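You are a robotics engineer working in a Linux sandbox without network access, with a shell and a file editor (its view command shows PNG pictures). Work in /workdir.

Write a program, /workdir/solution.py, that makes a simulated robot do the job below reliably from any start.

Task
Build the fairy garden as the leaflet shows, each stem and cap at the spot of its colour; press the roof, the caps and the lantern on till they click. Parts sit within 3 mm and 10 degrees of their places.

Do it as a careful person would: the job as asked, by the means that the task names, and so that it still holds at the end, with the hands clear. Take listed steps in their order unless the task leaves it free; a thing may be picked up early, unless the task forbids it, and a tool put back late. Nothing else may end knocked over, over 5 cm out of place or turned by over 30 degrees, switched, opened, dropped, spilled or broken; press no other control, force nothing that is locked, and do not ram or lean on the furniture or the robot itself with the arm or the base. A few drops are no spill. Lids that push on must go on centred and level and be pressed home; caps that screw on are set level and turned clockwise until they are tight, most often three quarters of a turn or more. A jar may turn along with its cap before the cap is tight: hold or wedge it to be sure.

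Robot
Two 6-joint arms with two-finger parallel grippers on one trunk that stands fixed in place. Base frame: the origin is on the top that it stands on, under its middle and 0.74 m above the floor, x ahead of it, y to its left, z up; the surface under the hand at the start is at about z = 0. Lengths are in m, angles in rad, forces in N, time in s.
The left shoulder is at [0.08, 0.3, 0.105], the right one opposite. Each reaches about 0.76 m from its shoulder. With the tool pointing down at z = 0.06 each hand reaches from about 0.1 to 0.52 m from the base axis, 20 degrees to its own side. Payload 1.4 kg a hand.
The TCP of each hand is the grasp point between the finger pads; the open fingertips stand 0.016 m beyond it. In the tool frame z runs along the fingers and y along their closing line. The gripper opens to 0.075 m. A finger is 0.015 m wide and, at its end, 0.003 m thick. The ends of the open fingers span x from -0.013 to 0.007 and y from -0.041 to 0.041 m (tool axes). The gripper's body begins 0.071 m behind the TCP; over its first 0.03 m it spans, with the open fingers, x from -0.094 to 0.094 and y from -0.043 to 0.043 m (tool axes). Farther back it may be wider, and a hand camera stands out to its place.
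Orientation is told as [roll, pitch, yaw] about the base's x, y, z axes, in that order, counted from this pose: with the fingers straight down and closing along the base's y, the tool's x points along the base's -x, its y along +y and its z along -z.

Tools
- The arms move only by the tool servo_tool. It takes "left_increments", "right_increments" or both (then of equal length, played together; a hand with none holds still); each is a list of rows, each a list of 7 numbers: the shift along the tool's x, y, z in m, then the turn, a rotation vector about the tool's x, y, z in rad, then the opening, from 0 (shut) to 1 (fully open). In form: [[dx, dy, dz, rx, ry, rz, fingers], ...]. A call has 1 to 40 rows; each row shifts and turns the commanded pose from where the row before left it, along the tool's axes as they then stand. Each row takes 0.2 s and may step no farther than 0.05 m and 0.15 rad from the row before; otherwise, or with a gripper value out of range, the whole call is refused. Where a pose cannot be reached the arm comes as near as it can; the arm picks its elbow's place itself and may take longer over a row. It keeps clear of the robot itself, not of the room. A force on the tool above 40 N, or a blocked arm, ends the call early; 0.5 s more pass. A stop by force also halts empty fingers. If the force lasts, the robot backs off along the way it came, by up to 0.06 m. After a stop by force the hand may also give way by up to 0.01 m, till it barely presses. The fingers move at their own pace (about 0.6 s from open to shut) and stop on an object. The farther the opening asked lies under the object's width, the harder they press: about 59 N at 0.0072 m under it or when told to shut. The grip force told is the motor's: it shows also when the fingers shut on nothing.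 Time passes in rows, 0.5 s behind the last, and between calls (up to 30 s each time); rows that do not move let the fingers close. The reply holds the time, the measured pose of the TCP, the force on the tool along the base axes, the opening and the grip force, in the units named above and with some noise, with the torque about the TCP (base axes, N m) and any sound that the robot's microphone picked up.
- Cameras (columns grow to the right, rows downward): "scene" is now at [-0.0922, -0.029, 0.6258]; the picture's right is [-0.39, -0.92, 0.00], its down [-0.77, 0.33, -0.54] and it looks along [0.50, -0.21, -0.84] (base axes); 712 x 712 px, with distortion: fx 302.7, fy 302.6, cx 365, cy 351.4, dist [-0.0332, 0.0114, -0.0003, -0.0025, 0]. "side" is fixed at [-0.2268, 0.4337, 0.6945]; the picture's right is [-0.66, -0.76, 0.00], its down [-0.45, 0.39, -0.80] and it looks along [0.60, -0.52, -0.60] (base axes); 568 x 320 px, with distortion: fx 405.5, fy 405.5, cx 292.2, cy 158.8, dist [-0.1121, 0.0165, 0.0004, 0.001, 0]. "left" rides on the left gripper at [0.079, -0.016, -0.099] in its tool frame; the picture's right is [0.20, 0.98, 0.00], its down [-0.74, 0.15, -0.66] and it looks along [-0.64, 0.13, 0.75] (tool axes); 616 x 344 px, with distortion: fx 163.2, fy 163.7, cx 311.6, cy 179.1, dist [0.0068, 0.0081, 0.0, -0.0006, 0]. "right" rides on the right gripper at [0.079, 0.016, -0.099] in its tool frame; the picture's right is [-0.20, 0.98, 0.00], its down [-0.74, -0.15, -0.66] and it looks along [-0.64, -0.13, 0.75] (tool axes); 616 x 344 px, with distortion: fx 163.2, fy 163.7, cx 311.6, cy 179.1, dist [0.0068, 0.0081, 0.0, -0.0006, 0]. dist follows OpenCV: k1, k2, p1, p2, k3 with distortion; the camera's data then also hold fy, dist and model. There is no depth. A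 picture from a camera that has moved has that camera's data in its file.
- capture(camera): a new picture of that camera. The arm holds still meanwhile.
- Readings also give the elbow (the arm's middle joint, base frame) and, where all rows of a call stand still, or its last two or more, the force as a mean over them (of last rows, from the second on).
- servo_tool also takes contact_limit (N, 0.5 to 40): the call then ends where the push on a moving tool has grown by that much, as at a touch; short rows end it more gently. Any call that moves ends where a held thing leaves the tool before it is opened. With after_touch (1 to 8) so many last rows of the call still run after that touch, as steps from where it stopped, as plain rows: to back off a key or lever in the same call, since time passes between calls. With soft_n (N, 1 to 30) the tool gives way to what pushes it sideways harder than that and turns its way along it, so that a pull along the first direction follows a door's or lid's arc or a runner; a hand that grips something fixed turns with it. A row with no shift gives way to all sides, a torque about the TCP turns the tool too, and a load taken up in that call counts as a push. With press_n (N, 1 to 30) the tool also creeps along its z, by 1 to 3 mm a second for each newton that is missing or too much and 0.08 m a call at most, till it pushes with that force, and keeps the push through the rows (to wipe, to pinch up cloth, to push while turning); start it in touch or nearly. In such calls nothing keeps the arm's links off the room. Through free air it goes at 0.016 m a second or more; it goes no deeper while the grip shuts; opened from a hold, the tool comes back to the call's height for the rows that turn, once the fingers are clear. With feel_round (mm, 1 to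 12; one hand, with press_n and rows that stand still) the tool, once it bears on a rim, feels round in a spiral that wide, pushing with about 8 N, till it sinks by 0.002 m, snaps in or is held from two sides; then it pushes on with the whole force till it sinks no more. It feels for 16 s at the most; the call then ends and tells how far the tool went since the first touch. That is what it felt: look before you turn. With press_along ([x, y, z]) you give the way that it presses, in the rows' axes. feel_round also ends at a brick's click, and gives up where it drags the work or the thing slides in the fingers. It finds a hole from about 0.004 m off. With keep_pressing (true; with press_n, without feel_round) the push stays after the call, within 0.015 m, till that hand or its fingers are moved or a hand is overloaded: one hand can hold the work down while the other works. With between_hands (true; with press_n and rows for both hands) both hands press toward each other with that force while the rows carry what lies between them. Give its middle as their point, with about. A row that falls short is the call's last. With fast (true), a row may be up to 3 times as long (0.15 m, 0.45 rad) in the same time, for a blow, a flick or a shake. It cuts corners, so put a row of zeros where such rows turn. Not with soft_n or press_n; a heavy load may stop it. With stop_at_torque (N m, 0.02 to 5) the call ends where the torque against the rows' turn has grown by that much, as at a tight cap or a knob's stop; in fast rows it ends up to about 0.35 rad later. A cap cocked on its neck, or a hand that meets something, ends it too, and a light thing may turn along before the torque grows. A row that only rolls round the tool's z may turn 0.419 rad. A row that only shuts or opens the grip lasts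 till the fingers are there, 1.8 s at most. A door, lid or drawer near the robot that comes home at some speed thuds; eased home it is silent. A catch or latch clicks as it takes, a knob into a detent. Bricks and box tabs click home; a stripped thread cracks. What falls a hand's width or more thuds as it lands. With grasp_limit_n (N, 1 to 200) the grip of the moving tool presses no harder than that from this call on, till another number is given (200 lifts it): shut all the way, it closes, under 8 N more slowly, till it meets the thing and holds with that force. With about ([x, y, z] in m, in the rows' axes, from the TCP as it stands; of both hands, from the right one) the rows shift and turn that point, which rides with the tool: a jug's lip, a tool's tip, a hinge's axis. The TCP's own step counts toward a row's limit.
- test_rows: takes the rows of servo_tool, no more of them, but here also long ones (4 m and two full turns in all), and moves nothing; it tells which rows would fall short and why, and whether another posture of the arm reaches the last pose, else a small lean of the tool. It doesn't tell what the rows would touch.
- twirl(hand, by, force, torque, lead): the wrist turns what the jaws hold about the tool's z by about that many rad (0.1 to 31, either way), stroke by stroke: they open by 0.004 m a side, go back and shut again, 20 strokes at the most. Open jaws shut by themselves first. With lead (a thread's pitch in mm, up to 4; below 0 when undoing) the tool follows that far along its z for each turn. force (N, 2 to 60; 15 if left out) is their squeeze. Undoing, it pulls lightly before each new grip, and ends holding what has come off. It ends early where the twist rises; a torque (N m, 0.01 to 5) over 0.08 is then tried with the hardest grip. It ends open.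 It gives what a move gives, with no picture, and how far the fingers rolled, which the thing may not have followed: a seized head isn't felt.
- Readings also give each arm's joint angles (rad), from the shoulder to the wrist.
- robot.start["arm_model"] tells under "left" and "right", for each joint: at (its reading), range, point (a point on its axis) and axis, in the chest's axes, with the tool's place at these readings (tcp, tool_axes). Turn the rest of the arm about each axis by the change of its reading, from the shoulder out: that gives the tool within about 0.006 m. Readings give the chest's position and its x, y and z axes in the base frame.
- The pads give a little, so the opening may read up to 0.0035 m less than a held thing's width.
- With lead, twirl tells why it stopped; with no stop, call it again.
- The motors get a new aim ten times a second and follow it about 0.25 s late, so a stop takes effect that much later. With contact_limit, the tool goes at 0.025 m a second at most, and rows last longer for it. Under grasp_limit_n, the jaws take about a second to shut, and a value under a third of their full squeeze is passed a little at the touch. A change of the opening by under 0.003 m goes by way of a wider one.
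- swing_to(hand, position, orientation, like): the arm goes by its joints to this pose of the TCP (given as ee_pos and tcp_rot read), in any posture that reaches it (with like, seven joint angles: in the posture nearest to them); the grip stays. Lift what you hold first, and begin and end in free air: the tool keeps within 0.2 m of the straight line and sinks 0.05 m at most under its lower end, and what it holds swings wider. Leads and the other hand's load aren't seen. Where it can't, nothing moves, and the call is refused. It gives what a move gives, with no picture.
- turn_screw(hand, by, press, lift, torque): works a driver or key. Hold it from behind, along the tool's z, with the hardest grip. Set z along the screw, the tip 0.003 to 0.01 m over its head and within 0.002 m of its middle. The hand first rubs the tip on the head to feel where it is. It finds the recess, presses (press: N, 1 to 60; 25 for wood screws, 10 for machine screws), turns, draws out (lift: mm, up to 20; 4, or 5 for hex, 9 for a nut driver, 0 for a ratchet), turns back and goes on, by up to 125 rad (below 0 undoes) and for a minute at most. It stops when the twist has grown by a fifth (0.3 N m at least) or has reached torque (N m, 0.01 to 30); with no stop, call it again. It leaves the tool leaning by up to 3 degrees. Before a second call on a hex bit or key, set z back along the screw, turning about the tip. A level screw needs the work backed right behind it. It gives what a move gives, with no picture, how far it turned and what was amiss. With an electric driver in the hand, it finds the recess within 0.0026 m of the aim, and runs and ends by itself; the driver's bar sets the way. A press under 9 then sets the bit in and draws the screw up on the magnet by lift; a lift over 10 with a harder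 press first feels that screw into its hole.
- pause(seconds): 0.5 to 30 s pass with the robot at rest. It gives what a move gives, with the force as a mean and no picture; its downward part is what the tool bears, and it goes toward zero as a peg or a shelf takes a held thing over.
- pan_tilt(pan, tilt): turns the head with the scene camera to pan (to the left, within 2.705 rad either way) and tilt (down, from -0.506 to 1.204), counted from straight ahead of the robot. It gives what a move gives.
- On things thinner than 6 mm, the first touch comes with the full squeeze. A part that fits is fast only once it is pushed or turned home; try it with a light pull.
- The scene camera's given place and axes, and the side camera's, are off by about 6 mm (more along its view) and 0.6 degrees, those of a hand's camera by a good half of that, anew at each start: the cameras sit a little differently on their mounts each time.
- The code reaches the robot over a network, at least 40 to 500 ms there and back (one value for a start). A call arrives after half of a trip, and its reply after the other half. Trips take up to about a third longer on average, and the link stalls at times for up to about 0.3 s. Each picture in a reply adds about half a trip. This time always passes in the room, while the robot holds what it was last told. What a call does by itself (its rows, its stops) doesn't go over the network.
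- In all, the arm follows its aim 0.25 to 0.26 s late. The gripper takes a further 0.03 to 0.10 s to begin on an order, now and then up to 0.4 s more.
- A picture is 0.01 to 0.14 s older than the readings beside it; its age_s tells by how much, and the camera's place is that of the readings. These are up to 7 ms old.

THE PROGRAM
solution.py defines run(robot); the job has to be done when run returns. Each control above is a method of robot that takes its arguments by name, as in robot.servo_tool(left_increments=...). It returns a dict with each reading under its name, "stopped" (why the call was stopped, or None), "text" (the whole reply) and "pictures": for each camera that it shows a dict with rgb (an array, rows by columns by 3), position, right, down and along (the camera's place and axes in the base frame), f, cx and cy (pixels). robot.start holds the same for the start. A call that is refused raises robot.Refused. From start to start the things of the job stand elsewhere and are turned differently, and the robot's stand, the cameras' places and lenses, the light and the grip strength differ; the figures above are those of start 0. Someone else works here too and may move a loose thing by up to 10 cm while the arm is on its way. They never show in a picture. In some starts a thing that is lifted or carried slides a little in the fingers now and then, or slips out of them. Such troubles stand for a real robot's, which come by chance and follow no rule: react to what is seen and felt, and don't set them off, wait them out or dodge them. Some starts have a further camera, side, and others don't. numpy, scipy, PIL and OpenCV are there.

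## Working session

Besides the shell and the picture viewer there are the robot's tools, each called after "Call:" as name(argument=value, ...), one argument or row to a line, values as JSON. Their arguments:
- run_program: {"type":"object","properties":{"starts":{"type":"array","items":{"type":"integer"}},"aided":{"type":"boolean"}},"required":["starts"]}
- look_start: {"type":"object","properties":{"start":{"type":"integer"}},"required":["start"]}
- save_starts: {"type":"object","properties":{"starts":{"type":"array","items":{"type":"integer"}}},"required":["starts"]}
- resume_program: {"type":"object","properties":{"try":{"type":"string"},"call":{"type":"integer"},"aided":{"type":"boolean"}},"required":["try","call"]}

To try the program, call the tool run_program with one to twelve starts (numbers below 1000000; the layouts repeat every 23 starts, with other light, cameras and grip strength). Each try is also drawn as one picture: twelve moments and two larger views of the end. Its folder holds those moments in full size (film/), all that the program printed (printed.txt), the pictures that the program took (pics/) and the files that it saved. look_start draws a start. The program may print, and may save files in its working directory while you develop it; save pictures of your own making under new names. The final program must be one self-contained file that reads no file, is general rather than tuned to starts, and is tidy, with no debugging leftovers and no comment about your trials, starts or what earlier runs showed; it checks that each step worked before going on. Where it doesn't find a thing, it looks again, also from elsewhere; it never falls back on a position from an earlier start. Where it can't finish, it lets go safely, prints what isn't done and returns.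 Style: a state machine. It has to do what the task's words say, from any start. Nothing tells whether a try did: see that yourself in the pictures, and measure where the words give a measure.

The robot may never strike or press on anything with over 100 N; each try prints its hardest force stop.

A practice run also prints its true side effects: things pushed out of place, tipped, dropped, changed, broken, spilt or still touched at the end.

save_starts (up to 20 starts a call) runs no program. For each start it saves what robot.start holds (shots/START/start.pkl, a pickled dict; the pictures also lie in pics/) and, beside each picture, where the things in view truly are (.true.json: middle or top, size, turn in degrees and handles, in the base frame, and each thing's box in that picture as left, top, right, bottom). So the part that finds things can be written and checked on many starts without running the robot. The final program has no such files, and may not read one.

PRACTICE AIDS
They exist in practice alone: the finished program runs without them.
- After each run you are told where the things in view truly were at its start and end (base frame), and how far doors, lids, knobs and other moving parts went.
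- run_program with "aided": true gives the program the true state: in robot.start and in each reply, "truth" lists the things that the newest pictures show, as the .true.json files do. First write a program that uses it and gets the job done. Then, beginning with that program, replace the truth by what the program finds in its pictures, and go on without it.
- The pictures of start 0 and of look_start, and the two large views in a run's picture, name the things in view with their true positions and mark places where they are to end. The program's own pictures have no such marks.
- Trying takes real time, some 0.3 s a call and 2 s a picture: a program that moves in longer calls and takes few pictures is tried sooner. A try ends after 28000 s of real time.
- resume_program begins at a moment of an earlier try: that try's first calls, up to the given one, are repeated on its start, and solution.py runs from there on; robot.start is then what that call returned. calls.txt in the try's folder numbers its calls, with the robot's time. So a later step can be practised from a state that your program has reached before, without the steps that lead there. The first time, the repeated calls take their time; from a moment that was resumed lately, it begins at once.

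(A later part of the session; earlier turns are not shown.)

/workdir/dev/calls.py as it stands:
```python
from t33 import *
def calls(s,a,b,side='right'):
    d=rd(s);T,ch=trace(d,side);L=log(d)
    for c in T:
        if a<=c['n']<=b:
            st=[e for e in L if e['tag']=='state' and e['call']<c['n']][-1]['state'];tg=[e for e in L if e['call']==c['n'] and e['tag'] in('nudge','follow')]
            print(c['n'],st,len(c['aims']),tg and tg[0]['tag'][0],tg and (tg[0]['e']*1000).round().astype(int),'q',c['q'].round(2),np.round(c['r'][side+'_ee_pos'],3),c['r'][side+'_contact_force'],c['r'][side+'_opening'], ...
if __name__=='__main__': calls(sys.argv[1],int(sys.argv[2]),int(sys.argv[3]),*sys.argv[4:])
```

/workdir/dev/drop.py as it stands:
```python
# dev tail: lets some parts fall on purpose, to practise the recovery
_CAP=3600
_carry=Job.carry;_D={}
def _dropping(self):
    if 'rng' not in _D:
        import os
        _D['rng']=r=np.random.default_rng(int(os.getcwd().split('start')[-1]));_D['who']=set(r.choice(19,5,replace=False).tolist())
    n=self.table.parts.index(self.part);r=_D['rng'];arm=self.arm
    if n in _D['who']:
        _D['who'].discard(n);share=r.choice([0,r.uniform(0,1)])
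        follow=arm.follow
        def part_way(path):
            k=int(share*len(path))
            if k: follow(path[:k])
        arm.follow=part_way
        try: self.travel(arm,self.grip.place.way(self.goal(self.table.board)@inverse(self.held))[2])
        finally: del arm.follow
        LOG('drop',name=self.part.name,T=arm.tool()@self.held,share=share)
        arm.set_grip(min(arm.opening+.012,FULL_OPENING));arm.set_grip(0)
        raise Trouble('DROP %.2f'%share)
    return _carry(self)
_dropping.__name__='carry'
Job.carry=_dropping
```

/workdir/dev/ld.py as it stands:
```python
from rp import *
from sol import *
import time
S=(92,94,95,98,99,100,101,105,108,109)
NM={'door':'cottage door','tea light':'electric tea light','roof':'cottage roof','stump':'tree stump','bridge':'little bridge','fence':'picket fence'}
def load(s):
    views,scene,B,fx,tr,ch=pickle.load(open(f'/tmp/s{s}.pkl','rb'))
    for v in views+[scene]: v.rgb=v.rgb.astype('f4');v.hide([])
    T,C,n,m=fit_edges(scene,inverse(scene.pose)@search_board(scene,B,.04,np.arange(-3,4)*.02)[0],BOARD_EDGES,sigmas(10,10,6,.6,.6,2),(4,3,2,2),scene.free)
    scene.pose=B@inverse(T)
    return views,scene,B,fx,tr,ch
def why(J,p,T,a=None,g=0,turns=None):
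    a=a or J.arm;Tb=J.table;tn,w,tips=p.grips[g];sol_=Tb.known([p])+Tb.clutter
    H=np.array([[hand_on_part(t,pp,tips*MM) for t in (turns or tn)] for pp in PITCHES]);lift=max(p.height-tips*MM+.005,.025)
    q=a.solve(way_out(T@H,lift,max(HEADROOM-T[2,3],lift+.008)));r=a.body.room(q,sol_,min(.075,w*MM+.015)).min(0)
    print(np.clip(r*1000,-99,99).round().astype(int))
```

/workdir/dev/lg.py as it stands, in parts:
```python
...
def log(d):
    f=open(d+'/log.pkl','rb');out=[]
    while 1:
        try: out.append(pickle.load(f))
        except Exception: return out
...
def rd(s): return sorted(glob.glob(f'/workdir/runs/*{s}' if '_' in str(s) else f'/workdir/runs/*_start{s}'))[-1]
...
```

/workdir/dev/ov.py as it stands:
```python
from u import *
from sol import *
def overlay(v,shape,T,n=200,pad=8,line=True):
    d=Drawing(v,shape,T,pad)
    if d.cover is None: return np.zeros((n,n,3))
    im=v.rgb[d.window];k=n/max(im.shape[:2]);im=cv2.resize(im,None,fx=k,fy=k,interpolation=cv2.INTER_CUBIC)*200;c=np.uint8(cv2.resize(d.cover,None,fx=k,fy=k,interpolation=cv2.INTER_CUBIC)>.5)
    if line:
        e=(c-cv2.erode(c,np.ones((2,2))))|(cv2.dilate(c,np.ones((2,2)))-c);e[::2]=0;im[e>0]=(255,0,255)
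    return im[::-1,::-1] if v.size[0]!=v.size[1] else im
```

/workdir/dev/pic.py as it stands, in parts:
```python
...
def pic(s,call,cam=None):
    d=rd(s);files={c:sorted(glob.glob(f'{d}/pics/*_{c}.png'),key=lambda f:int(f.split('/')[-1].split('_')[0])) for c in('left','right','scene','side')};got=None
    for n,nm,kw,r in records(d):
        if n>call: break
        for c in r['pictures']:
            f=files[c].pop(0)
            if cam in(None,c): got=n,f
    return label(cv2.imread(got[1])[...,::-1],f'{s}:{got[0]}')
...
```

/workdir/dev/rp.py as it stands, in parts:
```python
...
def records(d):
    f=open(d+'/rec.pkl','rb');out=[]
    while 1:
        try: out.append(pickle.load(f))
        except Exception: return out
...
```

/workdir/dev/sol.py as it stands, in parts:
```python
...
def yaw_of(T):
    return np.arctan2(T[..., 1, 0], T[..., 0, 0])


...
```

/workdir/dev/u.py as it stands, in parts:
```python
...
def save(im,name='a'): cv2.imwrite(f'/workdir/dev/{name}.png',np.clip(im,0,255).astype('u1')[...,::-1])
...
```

Call:
run_program(
  starts=[152,153,154,155,156,157,158,159,160,161],
  aided=true,
)

```text
start 152: the program ran to its end; ended at 2466 s after 1459 calls; force stops 0; side effects: none; picture: runs/021_start152/film.png
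truly, at the start (base frame, m): garden base middle [0.342, -0.19, 0.015], turned -77.0 degrees; electric tea light middle [0.161, 0.025, 0.017], turned -126.0 degrees; lower storey middle [0.279, 0.032, 0.023], turned -104.0 degrees; upper storey middle [0.388, 0.017, 0.019], turned -106.0 degrees; chimney pot middle [0.467, 0.002, 0.01], turned -77.0 degrees; cottage door middle [0.224, 0.124, 0.025], turned -93.0 degrees; picket fence middle [0.264, 0.122, 0.021], turned -93.0 degrees; picket fence middle [0.304, 0.12, 0.021], turned -93.0 degrees; picket fence middle [0.344, 0.118, 0.021], turned -93.0 degrees; tall stem middle [0.348, -0.384, 0.03], turned -104.0 degrees; medium stem middle [0.393, -0.448, 0.023], turned -102.0 degrees; short stem middle [0.321, -0.506, 0.016], turned -83.0 degrees; lamp post middle [0.493, -0.377, 0.033], turned -111.0 degrees; tree stump middle [0.581, -0.474, 0.01], turned -123.0 degrees; cottage roof middle [0.425, 0.111, 0.032], turned -90.0 degrees; toadstool cap middle [0.272, -0.393, 0.012], turned -84.0 degrees
truly, at the end (base frame, m): garden base middle [0.342, -0.19, 0.015], turned -77.0 degrees; electric tea light middle [0.36, -0.109, 0.037], turned -160.0 degrees; lower storey middle [0.362, -0.109, 0.043], turned -77.0 degrees; upper storey middle [0.257, 0.009, 0.019], turned 133.0 degrees; chimney pot middle [0.467, 0.002, 0.01], turned -77.0 degrees; cottage door middle [0.327, -0.117, 0.033], turned -77.0 degrees; picket fence middle [0.247, -0.107, 0.029], turned -77.0 degrees; picket fence middle [0.259, -0.162, 0.029], turned -77.0 degrees; picket fence middle [0.283, -0.267, 0.029], turned 102.0 degrees; tall stem middle [0.408, -0.229, 0.05], turned -76.0 degrees; medium stem middle [0.417, -0.288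, 0.043], turned -74.0 degrees; short stem middle [0.359, -0.297, 0.036], turned -115.0 degrees; lamp post middle [0.287, -0.082, 0.053], turned -174.0 degrees; tree stump middle [0.308, -0.314, 0.03], turned -111.0 degrees; little bridge middle [0.313, -0.209, 0.029], turned 103.0 degrees; cottage roof middle [0.425, 0.111, 0.032], turned -90.0 degrees
door: the fingers don't get round it
upper storey: DROP 0.79
upper storey: it doesn't go in
upper storey: it doesn't go in
lamp post: DROP 0.00
lantern: DROP 0.00
fence: DROP 0.00
fence: it has slid in the fingers
fence: it doesn't go in
not done: upper storey, roof, chimney pot
cpu 52 calls 1460

start 153: the program ran to its end; ended at 1412 s after 838 calls; force stops 0; side effects: none; picture: runs/021_start153/film.png
truly, at the start (base frame, m): garden base middle [0.293, -0.286, 0.015], turned -91.0 degrees; electric tea light middle [0.102, -0.137, 0.017], turned -55.0 degrees; lower storey middle [0.277, -0.093, 0.023], turned -72.0 degrees; upper storey middle [0.37, -0.09, 0.019], turned -79.0 degrees; chimney pot middle [0.46, -0.207, 0.01], turned -78.0 degrees; cottage door middle [0.212, 0.001, 0.025], turned -75.0 degrees; picket fence middle [0.25, 0.011, 0.021], turned -75.0 degrees; picket fence middle [0.289, 0.022, 0.021], turned -75.0 degrees; picket fence middle [0.328, 0.032, 0.021], turned -75.0 degrees; tall stem middle [0.459, -0.441, 0.03], turned -105.0 degrees; medium stem middle [0.382, -0.561, 0.023], turned -86.0 degrees; short stem middle [0.445, -0.609, 0.016], turned -58.0 degrees; lamp post middle [0.384, -0.517, 0.033], turned -92.0 degrees; tree stump middle [0.547, -0.582, 0.01], turned -66.0 degrees; little bridge middle [0.149, -0.431, 0.016], turned -79.0 degrees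; cottage roof middle [0.419, 0.025, 0.032], turned -91.0 degrees
truly, at the end (base frame, m): garden base middle [0.292, -0.286, 0.015], turned -91.0 degrees; electric tea light middle [0.33, -0.211, 0.037], turned -102.0 degrees; lower storey middle [0.33, -0.212, 0.043], turned -91.0 degrees; upper storey middle [0.329, -0.212, 0.078], turned -89.0 degrees; chimney pot middle [0.33, -0.212, 0.156], turned -124.0 degrees; cottage door middle [0.295, -0.21, 0.033], turned -91.0 degrees; picket fence middle [0.219, -0.239, 0.029], turned -91.0 degrees; picket fence middle [0.22, -0.183, 0.029], turned 89.0 degrees; picket fence middle [0.217, -0.346, 0.029], turned -91.0 degrees; tall stem middle [0.348, -0.339, 0.05], turned -91.0 degrees; medium stem middle [0.343, -0.398, 0.043], turned -73.0 degrees; short stem middle [0.284, -0.394, 0.036], turned -7.0 degrees; lamp post middle [0.265, -0.167, 0.053], turned 28.0 degrees; tree stump middle [0.231, -0.399, 0.03], turned -111.0 degrees; little bridge middle [0.26, -0.297, 0.029], turned -91.0 degrees; cottage roof middle [0.329, -0.212, 0.122], turned -120.0 degrees
short stem: DROP 0.00
lantern: DROP 0.39
lantern: no way to grip it
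lantern: no way to grip it
lantern: no way to grip it
lantern: no way to grip it
lantern: no way to grip it
lantern: no way to grip it
lantern: no way to grip it
stump: DROP 0.92
bridge: DROP 0.00
fence: DROP 0.23
fence: it has slid in the fingers
not done: lantern
cpu 124 calls 839

start 154: the program ran to its end; ended at 2135 s after 949 calls; force stops 0; side effects: none; picture: runs/021_start154/film.png
truly, at the start (base frame, m): garden base middle [0.342, -0.291, 0.015], turned -98.0 degrees; electric tea light middle [0.182, -0.132, 0.017], turned -55.0 degrees; lower storey middle [0.285, -0.086, 0.023], turned -94.0 degrees; upper storey middle [0.399, -0.093, 0.019], turned -90.0 degrees; chimney pot middle [0.523, -0.09, 0.01], turned -69.0 degrees; cottage door middle [0.107, 0.025, 0.025], turned -89.0 degrees; picket fence middle [0.147, 0.026, 0.021], turned -89.0 degrees; picket fence middle [0.187, 0.026, 0.021], turned -89.0 degrees; picket fence middle [0.227, 0.027, 0.021], turned -89.0 degrees; tall stem middle [0.349, -0.473, 0.03], turned -87.0 degrees; medium stem middle [0.261, -0.533, 0.023], turned -70.0 degrees; short stem middle [0.319, -0.63, 0.016], turned -62.0 degrees; lamp post middle [0.385, -0.53, 0.033], turned -72.0 degrees; tree stump middle [0.454, -0.627, 0.01], turned -85.0 degrees; little bridge middle [0.164, -0.539, 0.016], turned -79.0 degrees; cottage roof middle [0.352, 0.007, 0.032], turned -89.0 degrees
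truly, at the end (base frame, m): garden base middle [0.342, -0.291, 0.015], turned -98.0 degrees; electric tea light middle [0.388, -0.221, 0.037], turned -107.0 degrees; lower storey middle [0.389, -0.221, 0.043], turned -98.0 degrees; upper storey middle [0.389, -0.221, 0.078], turned -96.0 degrees; chimney pot middle [0.389, -0.221, 0.156], turned -78.0 degrees; cottage door middle [0.107, 0.025, 0.025], turned -89.0 degrees; picket fence middle [0.147, 0.026, 0.021], turned -89.0 degrees; picket fence middle [0.187, 0.026, 0.021], turned -89.0 degrees; picket fence middle [0.227, 0.027, 0.021], turned -89.0 degrees; tall stem middle [0.391, -0.35, 0.05], turned -66.0 degrees; medium stem middle [0.379, -0.409, 0.043], turned -47.0 degrees; short stem middle [0.321, -0.397, 0.036], turned -114.0 degrees; lamp post middle [0.328, -0.17, 0.053], turned 58.0 degrees; tree stump middle [0.268, -0.396, 0.03], turned -46.0 degrees; little bridge middle [0.309, -0.298, 0.029], turned 82.0 degrees; cottage roof middle [0.389, -0.221, 0.122], turned -49.0 degrees
door: not found
door: not found
door: not found
roof: DROP 0.08
short stem: DROP 0.00
purple cap: DROP 0.90
fence: not found
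fence: not found
fence: not found
fence: not found
fence: not found
fence: not found
fence: not found
fence: not found
fence: not found
not done: door, fence, fence, fence
cpu 85 calls 950

start 155: the program ran to its end; ended at 1628 s after 916 calls; force stops 0; side effects: none; picture: runs/021_start155/film.png
truly, at the start (base frame, m): garden base middle [0.305, -0.383, 0.015], turned -96.0 degrees; electric tea light middle [0.225, -0.154, 0.017], turned -125.0 degrees; lower storey middle [0.298, -0.18, 0.023], turned -77.0 degrees; upper storey middle [0.375, -0.164, 0.019], turned -88.0 degrees; chimney pot middle [0.449, -0.229, 0.01], turned -122.0 degrees; cottage door middle [0.226, -0.071, 0.025], turned -88.0 degrees; picket fence middle [0.266, -0.069, 0.021], turned -88.0 degrees; picket fence middle [0.306, -0.068, 0.021], turned -88.0 degrees; picket fence middle [0.346, -0.066, 0.021], turned -88.0 degrees; tall stem middle [0.249, -0.568, 0.03], turned -62.0 degrees; medium stem middle [0.466, -0.527, 0.023], turned -79.0 degrees; short stem middle [0.407, -0.686, 0.016], turned -82.0 degrees; lamp post middle [0.398, -0.616, 0.033], turned -101.0 degrees; tree stump middle [0.474, -0.724, 0.01], turned -63.0 degrees; little bridge middle [0.173, -0.587, 0.016], turned -71.0 degrees; cottage roof middle [0.479, -0.104, 0.032], turned -97.0 degrees
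truly, at the end (base frame, m): garden base middle [0.305, -0.383, 0.015], turned -96.0 degrees; electric tea light middle [0.349, -0.312, 0.037], turned -130.0 degrees; lower storey middle [0.35, -0.313, 0.043], turned -97.0 degrees; upper storey middle [0.35, -0.313, 0.078], turned -96.0 degrees; chimney pot middle [0.351, -0.313, 0.156], turned -111.0 degrees; cottage door middle [0.315, -0.309, 0.033], turned -96.0 degrees; picket fence middle [0.225, -0.436, 0.029], turned 84.0 degrees; picket fence middle [0.236, -0.33, 0.029], turned -96.0 degrees; picket fence middle [0.333, -0.066, 0.015], turned -87.0 degrees; tall stem middle [0.355, -0.441, 0.05], turned -23.0 degrees; medium stem middle [0.345, -0.5, 0.043], turned -85.0 degrees; short stem middle [0.287, -0.49, 0.036], turned -72.0 degrees; lamp post middle [0.288, -0.263, 0.053], turned -81.0 degrees; tree stump middle [0.233, -0.49, 0.03], turned -98.0 degrees; little bridge middle [0.272, -0.392, 0.029], turned -97.0 degrees; cottage roof middle [0.35, -0.313, 0.122], turned -18.0 degrees
tea light: not gripped
tea light: DROP 0.00
roof: DROP 0.21
purple cap: DROP 0.35
stump: DROP 0.00
fence: DROP 0.00
fence: not gripped
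fence: not gripped
fence: not gripped
fence: not gripped
fence: not gripped
fence: not gripped
fence: no way to grip it
not done: fence
cpu 81 calls 917

start 156: the program ran to its end; ended at 1354 s after 741 calls; force stops 0; side effects: none; picture: runs/021_start156/film.png
truly, at the start (base frame, m): garden base middle [0.331, -0.382, 0.015], turned -85.0 degrees; electric tea light middle [0.182, -0.181, 0.017], turned -125.0 degrees; lower storey middle [0.298, -0.187, 0.023], turned -89.0 degrees; upper storey middle [0.375, -0.141, 0.019], turned -88.0 degrees; chimney pot middle [0.458, -0.235, 0.01], turned -80.0 degrees; cottage door middle [0.17, -0.097, 0.025], turned -92.0 degrees; picket fence middle [0.21, -0.099, 0.021], turned -92.0 degrees; picket fence middle [0.25, -0.1, 0.021], turned -92.0 degrees; picket fence middle [0.29, -0.101, 0.021], turned -92.0 degrees; tall stem middle [0.378, -0.575, 0.03], turned -61.0 degrees; medium stem middle [0.35, -0.661, 0.023], turned -66.0 degrees; short stem middle [0.345, -0.709, 0.016], turned -100.0 degrees; lamp post middle [0.426, -0.562, 0.033], turned -104.0 degrees; tree stump middle [0.525, -0.734, 0.01], turned -110.0 degrees; little bridge middle [0.185, -0.639, 0.016], turned -90.0 degrees; cottage roof middle [0.533, -0.083, 0.032], turned -80.0 degrees
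truly, at the end (base frame, m): garden base middle [0.331, -0.382, 0.015], turned -85.0 degrees; electric tea light middle [0.359, -0.304, 0.037], turned 128.0 degrees; lower storey middle [0.249, -0.165, 0.027], turned 123.0 degrees; upper storey middle [0.375, -0.141, 0.019], turned -88.0 degrees; chimney pot middle [0.458, -0.235, 0.01], turned -80.0 degrees; cottage door middle [0.325, -0.307, 0.033], turned -85.0 degrees; picket fence middle [0.247, -0.288, 0.029], turned -85.0 degrees; picket fence middle [0.252, -0.342, 0.029], turned 95.0 degrees; picket fence middle [0.262, -0.45, 0.029], turned 95.0 degrees; tall stem middle [0.391, -0.429, 0.05], turned -40.0 degrees; medium stem middle [0.392, -0.489, 0.043], turned -47.0 degrees; short stem middle [0.335, -0.49, 0.036], turned -78.0 degrees; lamp post middle [0.29, -0.267, 0.053], turned -69.0 degrees; tree stump middle [0.281, -0.501, 0.03], turned -155.0 degrees; little bridge middle [0.3, -0.397, 0.029], turned -85.0 degrees; cottage roof middle [0.533, -0.083, 0.032], turned -80.0 degrees
door: DROP 0.00
tea light: DROP 0.93
lower storey: not gripped
lower storey: DROP 0.22
blue cap: DROP 0.00
stump: DROP 0.42
not done: lower storey, upper storey, roof, chimney pot
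cpu 88 calls 742

start 157: the program ran to its end; ended at 1743 s after 913 calls; force stops 0; side effects: none; picture: runs/021_start157/film.png
truly, at the start (base frame, m): garden base middle [0.331, -0.288, 0.015], turned -106.0 degrees; electric tea light middle [0.086, -0.152, 0.017], turned -90.0 degrees; lower storey middle [0.291, -0.085, 0.023], turned -90.0 degrees; upper storey middle [0.369, -0.084, 0.019], turned -91.0 degrees; chimney pot middle [0.492, -0.094, 0.01], turned -90.0 degrees; cottage door middle [0.224, -0.003, 0.025], turned -85.0 degrees; picket fence middle [0.264, 0.001, 0.021], turned -85.0 degrees; picket fence middle [0.303, 0.004, 0.021], turned -85.0 degrees; picket fence middle [0.343, 0.007, 0.021], turned -85.0 degrees; tall stem middle [0.391, -0.481, 0.03], turned -102.0 degrees; medium stem middle [0.392, -0.527, 0.023], turned -62.0 degrees; short stem middle [0.25, -0.484, 0.016], turned -129.0 degrees; lamp post middle [0.466, -0.485, 0.033], turned -67.0 degrees; tree stump middle [0.518, -0.607, 0.01], turned -93.0 degrees; little bridge middle [0.156, -0.477, 0.016], turned -72.0 degrees; cottage roof middle [0.432, 0.003, 0.032], turned -89.0 degrees
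truly, at the end (base frame, m): garden base middle [0.331, -0.288, 0.015], turned -106.0 degrees; electric tea light middle [0.387, -0.226, 0.037], turned -136.0 degrees; lower storey middle [0.387, -0.226, 0.043], turned -107.0 degrees; upper storey middle [0.386, -0.226, 0.078], turned -107.0 degrees; chimney pot middle [0.387, -0.225, 0.156], turned -104.0 degrees; cottage door middle [0.353, -0.216, 0.033], turned -106.0 degrees; picket fence middle [0.272, -0.223, 0.029], turned -106.0 degrees; picket fence middle [0.288, -0.169, 0.029], turned -107.0 degrees; picket fence middle [0.242, -0.327, 0.029], turned -106.0 degrees; tall stem middle [0.37, -0.353, 0.05], turned -88.0 degrees; medium stem middle [0.349, -0.41, 0.043], turned -84.0 degrees; short stem middle [0.294, -0.39, 0.036], turned -100.0 degrees; lamp post middle [0.335, -0.166, 0.053], turned -56.0 degrees; tree stump middle [0.241, -0.38, 0.03], turned 5.0 degrees; little bridge middle [0.296, -0.29, 0.029], turned -107.0 degrees; cottage roof middle [0.386, -0.226, 0.122], turned -116.0 degrees
door: DROP 0.00
roof: DROP 0.00
medium stem: DROP 0.86
stump: DROP 0.66
bridge: not gripped
bridge: DROP 0.00
the garden is built
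cpu 75 calls 914

start 158: the program ran to its end; ended at 1506 s after 853 calls; force stops 0; side effects: none; picture: runs/021_start158/film.png
truly, at the start (base frame, m): garden base middle [0.325, -0.294, 0.015], turned -92.0 degrees; electric tea light middle [0.124, -0.099, 0.017], turned -82.0 degrees; lower storey middle [0.296, -0.109, 0.023], turned -90.0 degrees; upper storey middle [0.399, -0.082, 0.019], turned -77.0 degrees; chimney pot middle [0.48, -0.194, 0.01], turned -120.0 degrees; cottage door middle [0.201, 0.005, 0.025], turned -82.0 degrees; picket fence middle [0.241, 0.011, 0.021], turned -82.0 degrees; picket fence middle [0.28, 0.017, 0.021], turned -82.0 degrees; picket fence middle [0.32, 0.022, 0.021], turned -82.0 degrees; tall stem middle [0.363, -0.48, 0.03], turned -109.0 degrees; medium stem middle [0.364, -0.567, 0.023], turned -84.0 degrees; short stem middle [0.413, -0.616, 0.016], turned -118.0 degrees; lamp post middle [0.412, -0.497, 0.033], turned -109.0 degrees; tree stump middle [0.526, -0.502, 0.01], turned -70.0 degrees; little bridge middle [0.205, -0.517, 0.016], turned -82.0 degrees; cottage roof middle [0.41, 0.01, 0.032], turned -90.0 degrees
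truly, at the end (base frame, m): garden base middle [0.325, -0.294, 0.015], turned -92.0 degrees; electric tea light middle [0.363, -0.221, 0.037], turned -141.0 degrees; lower storey middle [0.363, -0.22, 0.043], turned -89.0 degrees; upper storey middle [0.363, -0.22, 0.078], turned -90.0 degrees; chimney pot middle [0.363, -0.22, 0.156], turned -167.0 degrees; cottage door middle [0.329, -0.22, 0.033], turned -92.0 degrees; picket fence middle [0.252, -0.246, 0.029], turned -92.0 degrees; picket fence middle [0.253, -0.19, 0.029], turned -92.0 degrees; picket fence middle [0.248, -0.354, 0.029], turned 88.0 degrees; tall stem middle [0.379, -0.348, 0.05], turned -121.0 degrees; medium stem middle [0.373, -0.408, 0.043], turned -55.0 degrees; short stem middle [0.315, -0.402, 0.036], turned -105.0 degrees; lamp post middle [0.298, -0.175, 0.053], turned -56.0 degrees; tree stump middle [0.261, -0.406, 0.03], turned -41.0 degrees; little bridge middle [0.292, -0.306, 0.029], turned 88.0 degrees; cottage roof middle [0.363, -0.22, 0.122], turned -122.0 degrees
tea light: DROP 0.99
lamp post: DROP 0.35
tall stem: DROP 0.14
stump: DROP 0.00
bridge: DROP 0.11
the garden is built
cpu 61 calls 854

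start 159: the program ran to its end; ended at 1754 s after 866 calls; force stops 0; side effects: none; picture: runs/021_start159/film.png
truly, at the start (base frame, m): garden base middle [0.339, -0.179, 0.015], turned -83.0 degrees; electric tea light middle [0.188, -0.031, 0.017], turned -119.0 degrees; lower storey middle [0.291, 0.039, 0.023], turned -80.0 degrees; upper storey middle [0.407, 0.034, 0.019], turned -96.0 degrees; chimney pot middle [0.477, -0.085, 0.01], turned -94.0 degrees; cottage door middle [0.162, 0.128, 0.025], turned -87.0 degrees; picket fence middle [0.202, 0.13, 0.021], turned -87.0 degrees; picket fence middle [0.242, 0.132, 0.021], turned -87.0 degrees; picket fence middle [0.282, 0.134, 0.021], turned -87.0 degrees; tall stem middle [0.374, -0.385, 0.03], turned -95.0 degrees; medium stem middle [0.352, -0.467, 0.023], turned -91.0 degrees; short stem middle [0.401, -0.552, 0.016], turned -116.0 degrees; lamp post middle [0.421, -0.363, 0.033], turned -114.0 degrees; tree stump middle [0.458, -0.516, 0.01], turned -61.0 degrees; little bridge middle [0.214, -0.463, 0.016], turned -86.0 degrees; cottage roof middle [0.504, 0.121, 0.032], turned -109.0 degrees
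truly, at the end (base frame, m): garden base middle [0.339, -0.179, 0.015], turned -83.0 degrees; electric tea light middle [0.365, -0.1, 0.037], turned -103.0 degrees; lower storey middle [0.366, -0.1, 0.043], turned -81.0 degrees; upper storey middle [0.367, -0.1, 0.078], turned -82.0 degrees; chimney pot middle [0.367, -0.1, 0.156], turned 132.0 degrees; cottage door middle [0.331, -0.104, 0.033], turned -82.0 degrees; picket fence middle [0.253, -0.088, 0.029], turned -83.0 degrees; picket fence middle [0.26, -0.143, 0.029], turned -83.0 degrees; picket fence middle [0.274, -0.25, 0.029], turned -83.0 degrees; tall stem middle [0.402, -0.223, 0.05], turned -118.0 degrees; medium stem middle [0.405, -0.283, 0.043], turned -67.0 degrees; short stem middle [0.347, -0.287, 0.036], turned -16.0 degrees; lamp post middle [0.294, -0.066, 0.053], turned 13.0 degrees; tree stump middle [0.294, -0.299, 0.03], turned -37.0 degrees; little bridge middle [0.309, -0.195, 0.029], turned 97.0 degrees; cottage roof middle [0.367, -0.1, 0.122], turned -117.0 degrees
tea light: not gripped
chimney pot: DROP 0.38
tall stem: DROP 0.00
lantern: DROP 0.16
yellow cap: DROP 0.34
blue cap: DROP 0.00
the garden is built
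cpu 50 calls 867

start 160: the program ran to its end; ended at 1984 s after 1146 calls; force stops 0; side effects: none; picture: runs/021_start160/film.png
truly, at the start (base frame, m): garden base middle [0.271, -0.294, 0.015], turned -96.0 degrees; electric tea light middle [0.123, -0.134, 0.017], turned -98.0 degrees; lower storey middle [0.301, -0.078, 0.023], turned -81.0 degrees; upper storey middle [0.39, -0.09, 0.019], turned -82.0 degrees; chimney pot middle [0.433, -0.173, 0.01], turned -73.0 degrees; cottage door middle [0.226, 0.008, 0.025], turned -80.0 degrees; picket fence middle [0.265, 0.015, 0.021], turned -80.0 degrees; picket fence middle [0.305, 0.022, 0.021], turned -80.0 degrees; picket fence middle [0.344, 0.029, 0.021], turned -80.0 degrees; tall stem middle [0.372, -0.496, 0.03], turned -111.0 degrees; medium stem middle [0.384, -0.57, 0.023], turned -73.0 degrees; short stem middle [0.508, -0.557, 0.016], turned -83.0 degrees; lamp post middle [0.429, -0.455, 0.033], turned -59.0 degrees; tree stump middle [0.563, -0.532, 0.01], turned -100.0 degrees; little bridge middle [0.157, -0.563, 0.016], turned -110.0 degrees; cottage roof middle [0.493, 0.02, 0.032], turned -105.0 degrees
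truly, at the end (base frame, m): garden base middle [0.271, -0.294, 0.015], turned -96.0 degrees; electric tea light middle [0.315, -0.224, 0.037], turned -136.0 degrees; lower storey middle [0.315, -0.223, 0.043], turned -94.0 degrees; upper storey middle [0.314, -0.223, 0.078], turned -94.0 degrees; chimney pot middle [0.314, -0.224, 0.156], turned -37.0 degrees; cottage door middle [0.417, -0.376, 0.003], turned -6.0 degrees; picket fence middle [0.202, -0.241, 0.029], turned -96.0 degrees; picket fence middle [0.207, -0.185, 0.029], turned -96.0 degrees; picket fence middle [0.19, -0.347, 0.029], turned 84.0 degrees; tall stem middle [0.321, -0.352, 0.05], turned -102.0 degrees; medium stem middle [0.31, -0.411, 0.043], turned -99.0 degrees; short stem middle [0.253, -0.4, 0.036], turned -90.0 degrees; lamp post middle [0.253, -0.174, 0.053], turned -65.0 degrees; tree stump middle [0.198, -0.401, 0.03], turned 163.0 degrees; little bridge middle [0.237, -0.303, 0.029], turned 84.0 degrees; cottage roof middle [0.314, -0.223, 0.122], turned -127.0 degrees
door: DROP 0.36
door: stopped in row 5 (right hand): the held thing left the tool; the commanded pose is now the measured one
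door: not gripped
door: it isn't in its place
door: not gripped
door: not gripped
door: not gripped
upper storey: DROP 0.00
chimney pot: no way to grip it
chimney pot: no way to grip it
lamp post: DROP 0.00
medium stem: DROP 0.46
lantern: DROP 0.00
not done: door
cpu 165 calls 1147

start 161: the program ran to its end; ended at 1568 s after 901 calls; force stops 0; side effects: none; picture: runs/021_start161/film.png
truly, at the start (base frame, m): garden base middle [0.327, -0.189, 0.015], turned -78.0 degrees; electric tea light middle [0.139, -0.073, 0.017], turned -102.0 degrees; lower storey middle [0.286, 0.013, 0.023], turned -90.0 degrees; upper storey middle [0.38, 0.015, 0.019], turned -90.0 degrees; chimney pot middle [0.44, 0.014, 0.01], turned -62.0 degrees; cottage door middle [0.213, 0.12, 0.025], turned -99.0 degrees; picket fence middle [0.253, 0.113, 0.021], turned -99.0 degrees; picket fence middle [0.292, 0.107, 0.021], turned -99.0 degrees; picket fence middle [0.332, 0.101, 0.021], turned -99.0 degrees; tall stem middle [0.38, -0.407, 0.03], turned -107.0 degrees; medium stem middle [0.406, -0.474, 0.023], turned -66.0 degrees; short stem middle [0.419, -0.525, 0.016], turned -106.0 degrees; lamp post middle [0.428, -0.388, 0.033], turned -85.0 degrees; tree stump middle [0.489, -0.52, 0.01], turned -89.0 degrees; little bridge middle [0.151, -0.373, 0.016], turned -98.0 degrees; cottage roof middle [0.462, 0.111, 0.032], turned -76.0 degrees
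truly, at the end (base frame, m): garden base middle [0.327, -0.189, 0.015], turned -78.0 degrees; electric tea light middle [0.347, -0.108, 0.037], turned -135.0 degrees; lower storey middle [0.348, -0.108, 0.043], turned -79.0 degrees; upper storey middle [0.348, -0.108, 0.078], turned -78.0 degrees; chimney pot middle [0.348, -0.108, 0.156], turned -50.0 degrees; cottage door middle [0.316, -0.114, 0.032], turned -78.0 degrees; picket fence middle [0.243, -0.16, 0.029], turned -78.0 degrees; picket fence middle [0.233, -0.105, 0.029], turned -78.0 degrees; picket fence middle [0.301, -0.14, 0.023], turned 108.0 degrees; tall stem middle [0.393, -0.229, 0.05], turned -155.0 degrees; medium stem middle [0.401, -0.288, 0.043], turned -39.0 degrees; short stem middle [0.343, -0.296, 0.036], turned -121.0 degrees; lamp post middle [0.273, -0.08, 0.053], turned 46.0 degrees; tree stump middle [0.291, -0.313, 0.03], turned -3.0 degrees; little bridge middle [0.298, -0.208, 0.029], turned -78.0 degrees; cottage roof middle [0.348, -0.108, 0.122], turned -95.0 degrees
tall stem: DROP 0.17
short stem: not gripped
lantern: DROP 0.00
blue cap: DROP 0.00
stump: DROP 0.00
fence: DROP 0.66
fence: not gripped
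fence: the fingers don't get round it
fence: the fingers don't get round it
fence: the fingers don't get round it
fence: the fingers don't get round it
fence: the fingers don't get round it
fence: the fingers don't get round it
fence: the fingers don't get round it
not done: fence
cpu 77 calls 902
```

```bash
cd /workdir; cat src/44_search.py; cat dev/pic.py dev/job.py dev/t58.py; cd dev; python3 calls.py 154 0 60 | cut -c1-150 | grep -i capt
```

```text
# ---------------------------------------------------------------- searching the table

LEVELS = 40
COLOURS = (np.indices([LEVELS] * 3).reshape(3, -1).T + 0.5) * 1.3 / LEVELS


def likeness(paint, darkest=0.6, brightest=1.15):
    """How well each of the COLOURS passes for a paint, lit more or less."""
    paint = np.array(paint)
    light = np.clip(COLOURS @ paint / (paint @ paint), darkest, brightest)[:, None]
    tint = unit((paint - paint.mean() + 1e-6) @ CONTRAST)
    gap = (COLOURS - light * paint) @ CONTRAST
    along = gap @ tint
    return 1 / (1 + (along / (0.035 + 0.25 * np.ptp(paint))) ** 2 + ((gap ** 2).sum(1) - along ** 2) / (0.035 + 0.08 * np.ptp(paint)) ** 2) ** 2


TABLE_LIKENESS = likeness((1, 1, 1), 0.45, 1.3)


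class Search:
    """The colours that several views show at a grid of places over the table."""

    CELL = 0.004
    HEIGHTS = np.array([0.004, 0.010, 0.016, 0.024, 0.034, 0.046, 0.07, 0.1])

    def __init__(self, views, board):
        self.xs, self.ys = np.arange(0.0, 0.68, self.CELL), board[1, 3] + np.arange(-0.46, 0.56, self.CELL)
        self.places = np.stack(np.broadcast_arrays(self.xs[:, None], self.ys, 0.0), -1)
        self.views, self.pixels, self.colours = views, [], []
        for view in views:
            points = apply(inverse(view.pose), self.places + self.HEIGHTS[:, None, None, None] * UP)
            self.pixels.append(np.float32(np.where(points[..., 2:] > 0.02, view.pixels(points), -9)))
            index = np.uint16(np.clip([sample(view.rgb * (LEVELS / 1.3), pixels) for pixels in self.pixels[-1]], 0, LEVELS - 1))
            self.colours.append((index[..., 0] * LEVELS + index[..., 1]) * LEVELS + index[..., 2])
        self.colours = np.array(self.colours)
        self.weigh()

    def weigh(self):
        """Lets each view count where it is near, looks down steeply and shows no known thing."""
        weights = []
        for view, layers in zip(self.views, self.pixels):
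            away = norm(self.places - view.pose[:3, 3])
            free = np.array([sample(view.free, pixels) for pixels in layers]) > 0.99
            weights.append(free * np.float32(view.pose[2, 3] / away / (1 + (away / view.focal[0] / 0.002) ** 4)))
        self.weights = np.array(weights)

    def share(self, values):
        """The mean, over the views, of a value that is given for each colour."""
        return (np.float32(values)[self.colours] * self.weights).sum(0) / (self.weights.sum(0) + 0.05)

    def painted(self, paints):
        own = np.max([likeness(PAINTS[paint]) for paint in paints], 0)
        return self.share(own / (own + TABLE_LIKENESS + 0.04))

    def clear_of(self, solids, gap):
        points = self.places.reshape(1, -1, 3) + UP * 0.01
        return np.all([solid.distance(points) > gap for solid in solids], 0).reshape(self.places.shape[:2])

    def candidates(self, paints, cloud, ground, allowed, count):
        """The places where a thing of these paints, and of the cloud's size, stands out most over some ground."""
        heights = self.HEIGHTS - ground
        share = self.painted(paints)[(heights > 0) & (heights < max(cloud[:, 2].max() - 0.002, 0.005))].mean(0)
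        size = np.ptp(cloud[:, :2], axis=0).mean() / 2 / self.CELL
        score = (blur(share, 0.6 * size) - 0.7 * blur(share, 1.3 * size + 2)) * allowed
        peaks = np.argwhere((score == ndimage.maximum_filter(score, int(size) * 2 + 3)) & (score > 0.06))
        return [self.places[tuple(peak)] for peak in sorted(peaks, key=lambda peak: -score[tuple(peak)])[:count]]

    def rack(self):
        """About the wooden rack's pose, or None."""
        wood = self.painted(["rack"])[1]
        offsets = np.pad(np.indices((53, 53)).transpose(1, 2, 0) - 26, ((0, 0), (0, 0), (0, 1))) * self.CELL
        best = 0.15, None
        for yaw in np.radians(np.arange(-180, 0, 3)):
            outside = Solid(flat(0, 0, yaw), *RACK_HALF, 0, 1, -1).distance(offsets)
            inner, outer = np.clip(0.5 - outside / self.CELL, 0, 1), np.clip(4 - outside / self.CELL, 0, 1)
            scores = cv2.filter2D(wood, -1, inner / inner.sum() - (outer - inner) / (outer - inner).sum())
            if scores.max() > best[0]:
                best = scores.max(), flat(*self.places.reshape(-1, 3)[scores.argmax(), :2], yaw)
        return best[1]

    def strangers(self, allowed):
        """Solids round whatever else stands on the table."""
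        filled = (self.share(np.minimum(3 * TABLE_LIKENESS, 1)) < 0.2) & ((self.weights > 0.02).sum(0) > 1) & allowed
        solids = []
        for layer, top in zip(np.logical_and.accumulate(filled), [*self.HEIGHTS[1:], 0.12]):
            layer = cv2.morphologyEx(np.uint8(layer), cv2.MORPH_OPEN, np.ones((3, 3)))
            for outline in cv2.findContours(layer.T.copy(), cv2.RETR_EXTERNAL, cv2.CHAIN_APPROX_SIMPLE)[0]:
                middle, size, degrees = cv2.minAreaRect(outline)
                T = flat(*self.places[0, 0, :2] + np.array(middle) * self.CELL, np.radians(degrees))
                solids.append(Solid(T, *(np.array(size) + 1) * self.CELL / 2, 0, top))
        return solids

# pic.py S:call[:camera] ... -> the pictures taken at or before these calls
from lg import *
def pic(s,call,cam=None):
    d=rd(s);files={c:sorted(glob.glob(f'{d}/pics/*_{c}.png'),key=lambda f:int(f.split('/')[-1].split('_')[0])) for c in('left','right','scene','side')};got=None
    for n,nm,kw,r in records(d):
        if n>call: break
        for c in r['pictures']:
            f=files[c].pop(0)
            if cam in(None,c): got=n,f
    return label(cv2.imread(got[1])[...,::-1],f'{s}:{got[0]}')
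if __name__=='__main__':
    A=[a.split(':') for a in sys.argv[1:]];save(grid([pic(a[0],int(a[1]),*a[2:]) for a in A],2))
# the Job of a recorded try at a given call (own code)
from lg import *
import types
def job(s,call,own=True):
    d=rd(s);m=types.ModuleType('m');src=open(d+'/solution.py' if own else '/workdir/dev/sol.py').read().split('# dev tail')[0];exec(compile(src,'m','exec'),m.__dict__)
    R=Replay(d,call+1,strict=True);m.print=lambda *a:None;got={}
    def L(tag,**k):
        if tag=='state': got['J']=sys._getframe(1).f_locals.get('job') or sys._getframe(1).f_locals.get('self')
    m.LOG=L;pic=m.Arm.picture;got['v']=[]
    def p(a): v=pic(a);got['v'].append(v);got['v']=got['v'][:14]+got['v'][14:][-3:];return v
    m.Arm.picture=p
    try: m.run(R)
    except End: pass
    return got['J'],got['v'],m
from t47 import *
for s in sys.argv[1:]:
    D=grab(s)[0];T,V=table(D);tb=[t for t in pickle.load(open(rd(s)+'/rec.pkl','rb'))[3]['truth'] if t['name']=='garden base'][0]['centre']
    f=lambda:'%.3f %.2f'%(T.fixtures['wall'].pose[1,3]+.2+tb[1]-T.board[1,3],yaw_of(T.fixtures['wall'].pose)) if 'wall' in T.fixtures else None
    a=f();T.place_wall(V[:14],True);b=f()
    got=[];sol.LOG=lambda tag,**k:got.append(k)
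    T.find_parts(V);print(s,a,'->',b,[(g.get('name','rack'),round(float(g['quality']),2)) for g in got if g['quality']<.75],'missing',[p.name for p in T.parts if p.pose is None],flush=True)
```

```bash
cd /workdir/dev && export OMP_NUM_THREADS=1 OPENBLAS_NUM_THREADS=1; cat t47.py; python3 - <<'EOF'
from lg import *
d=rd(154)
print([(n,kw.get('camera')) for n,nm,kw,r in records(d) if nm=='capture'][:40])
for e in log(d):
    if e['tag'] in('rack',): print(e['call'],round(e['quality'],2),e['T'][:3,3].round(3),np.degrees(yaw_of(e['T'])).round())
EOF
ls ../runs/021_start154/pics | head -60 | tr '\n' ' '
```

```text
# collects the arguments of find_parts from a recorded try
from lg import *
import types
def grab(s):
    f=f'/tmp/fp{s}.pkl'
    if os.path.exists(f): return pickle.load(open(f,'rb'))
    d=rd(s);m=types.ModuleType('m');exec(compile(open(d+'/solution.py').read().split('# dev tail')[0],'m','exec'),m.__dict__)
    L=log(d);seeks=[i for i,e in enumerate(L) if e['tag']=='state' and e['state'] in('seek','survey')]
    stop=next((e['call'] for e in L[seeks[:6][-1]+1:] if e['tag']=='state'),None)
    R=Replay(d,stop and stop+1,strict=True);m.print=lambda *a:None;m.LOG=lambda *a,**k:None;out=[];fp=m.Table.find_parts
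    def g(T,views,reach=None,**kw):
        V=[]
        for v in views:
            w=View.__new__(View);w.__dict__.update({a:b for a,b in v.__dict__.items() if a not in('depth','free')});w.rgb=np.uint8(np.round(v.rgb*v.white*255));w.bare=v.bare.astype('f2');V.append(w)
        cv=lambda s:Solid(s.pose,*s.half[:2],s.radius,s.half[2],-s.half[2])
        out.append(dict(n=R.n,views=V,reach=kw.get('everywhere',reach),board=T.board,rack=T.rack,fix={a:cv(s) for a,s in T.fixtures.items()},cl=[cv(s) for s in T.clutter],P=[(p.pose,p.last_place,p.seat) for p in T.parts]));fp(T,views,*[reach]*(reach is not None),**kw)
    m.Table.find_parts=g
    try: m.run(R)
    except End: pass
    pickle.dump(out,open(f,'wb'));return out
def table(D):
    T=Table();T.board,T.rack,T.fixtures,T.clutter=D['board'],D['rack'],D['fix'],D['cl']
    for p,x in zip(T.parts,D['P']): p.pose,p.last_place,p.seat=x
    for v in D['views']:
        if v.rgb.dtype=='u1': v.rgb=v.rgb.astype('f4')/255/v.white;v.bare=v.bare.astype('f4');v.hide([])
    return T,D['views']
if __name__=='__main__':
  for s in sys.argv[1].split(','):
    for D in grab(s):
        T,V=table(D);got=[];sol.LOG=lambda tag,**k:got.append(k) if tag=='found' else None
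        t=time.time();T.find_parts(V,D['reach'] in (None,True))
        print(s,D['n'],D['reach'],'%.0fs'%(time.time()-t),len(got),[(g['name'],round(float(g['quality']),2),g['T'][:3,3].round(3),round(np.degrees(tilt_of(g['T'])))) for g in got if len(got)<5 or g['quality']<.7],'missing',[p.name for p in T.parts if p.pose is None],flush=True)
[(5, 'scene'), (7, 'right'), (9, 'right'), (11, 'right'), (14, 'right'), (16, 'right'), (18, 'right'), (21, 'right'), (23, 'scene'), (25, 'right'), (27, 'right'), (29, 'right'), (32, 'right'), (34, 'right'), (36, 'right'), (39, 'right'), (40, 'scene'), (42, 'scene'), (44, 'right'), (47, 'right'), (49, 'right'), (50, 'scene'), (52, 'right'), (55, 'right'), (57, 'right'), (59, 'right'), (61, 'right'), (64, 'right'), (66, 'right'), (69, 'scene'), (72, 'right'), (78, 'right'), (82, 'right'), (87, 'right'), (97, 'right'), (101, 'right'), (103, 'right'), (105, 'right'), (108, 'right'), (109, 'scene')]
42 0.44 [0.328 0.121 0.   ] -90.0
50 0.42 [ 0.328  0.123 -0.   ] -91.0
69 0.47 [ 0.326  0.121 -0.   ] -90.0
109 0.46 [ 0.326  0.12  -0.   ] -90.0
127 0.45 [ 0.326  0.122 -0.   ] -90.0
137 0.49 [ 0.326  0.121 -0.   ] -90.0
155 0.47 [ 0.326  0.121 -0.   ] -90.0
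238 0.3 [ 0.328  0.123 -0.   ] -95.0
263 0.45 [ 0.325  0.12  -0.   ] -91.0
436 0.43 [ 0.329  0.121 -0.   ] -92.0
584 0.38 [ 0.327  0.123 -0.   ] -92.0
703 0.52 [ 0.325  0.122 -0.   ] -89.0
722 0.49 [ 0.327  0.123 -0.   ] -90.0
731 0.47 [ 0.326  0.122 -0.   ] -91.0
749 0.46 [ 0.324  0.121 -0.   ] -91.0
759 0.49 [ 0.326  0.121 -0.   ] -90.0
778 0.46 [ 0.327  0.121 -0.   ] -90.0
787 0.48 [ 0.327  0.121 -0.   ] -89.0
806 0.46 [ 0.326  0.121 -0.   ] -90.0
815 0.52 [ 0.326  0.122 -0.   ] -90.0
833 0.51 [ 0.326  0.122 -0.   ] -90.0
843 0.53 [ 0.326  0.122 -0.   ] -90.0
861 0.51 [ 0.324  0.123 -0.   ] -91.0
871 0.39 [ 0.325  0.123 -0.   ] -92.0
890 0.52 [ 0.324  0.121 -0.   ] -90.0
899 0.51 [ 0.326  0.122 -0.   ] -90.0
918 0.48 [ 0.327  0.122 -0.   ] -91.0
927 0.48 [ 0.326  0.122 -0.   ] -90.0
947 0.51 [ 0.324  0.122 -0.   ] -90.0
000_left.json 000_left.png 000_right.json 000_right.png 000_scene.json 000_scene.png 000_side.json 000_side.png 006_scene.json 006_scene.png 008_right.json 008_right.png 011_right.json 011_right.png 013_right.json 013_right.png 018_right.json 018_right.png 020_right.json 020_right.png 023_right.json 023_right.png 026_right.json 026_right.png 029_scene.json 029_scene.png 031_right.json 031_right.png 034_right.json 034_right.png 036_right.json 036_right.png 040_right.json 040_right.png 043_right.json 043_right.png 046_right.json 046_right.png 050_right.json 050_right.png 051_scene.json 051_scene.png 054_scene.json 054_scene.png 057_right.json 057_right.png 060_right.json 060_right.png 063_right.json 063_right.png 064_scene.json 064_scene.png 067_right.json 067_right.png 070_right.json 070_right.png 073_right.json 073_right.png 075_right.json 075_right.png 
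```

```bash
cd /workdir/dev && python3 - <<'EOF'
from pic import *
a=pic(154,42,'scene')[150:650,0:616]
b=[pic(154,c) for c in (34,36,39)]
a=np.pad(a,((0,188),(0,0),(0,0)))
save(np.hstack([a,np.vstack(b[1:])]))
EOF
```

```text
(no output)
```

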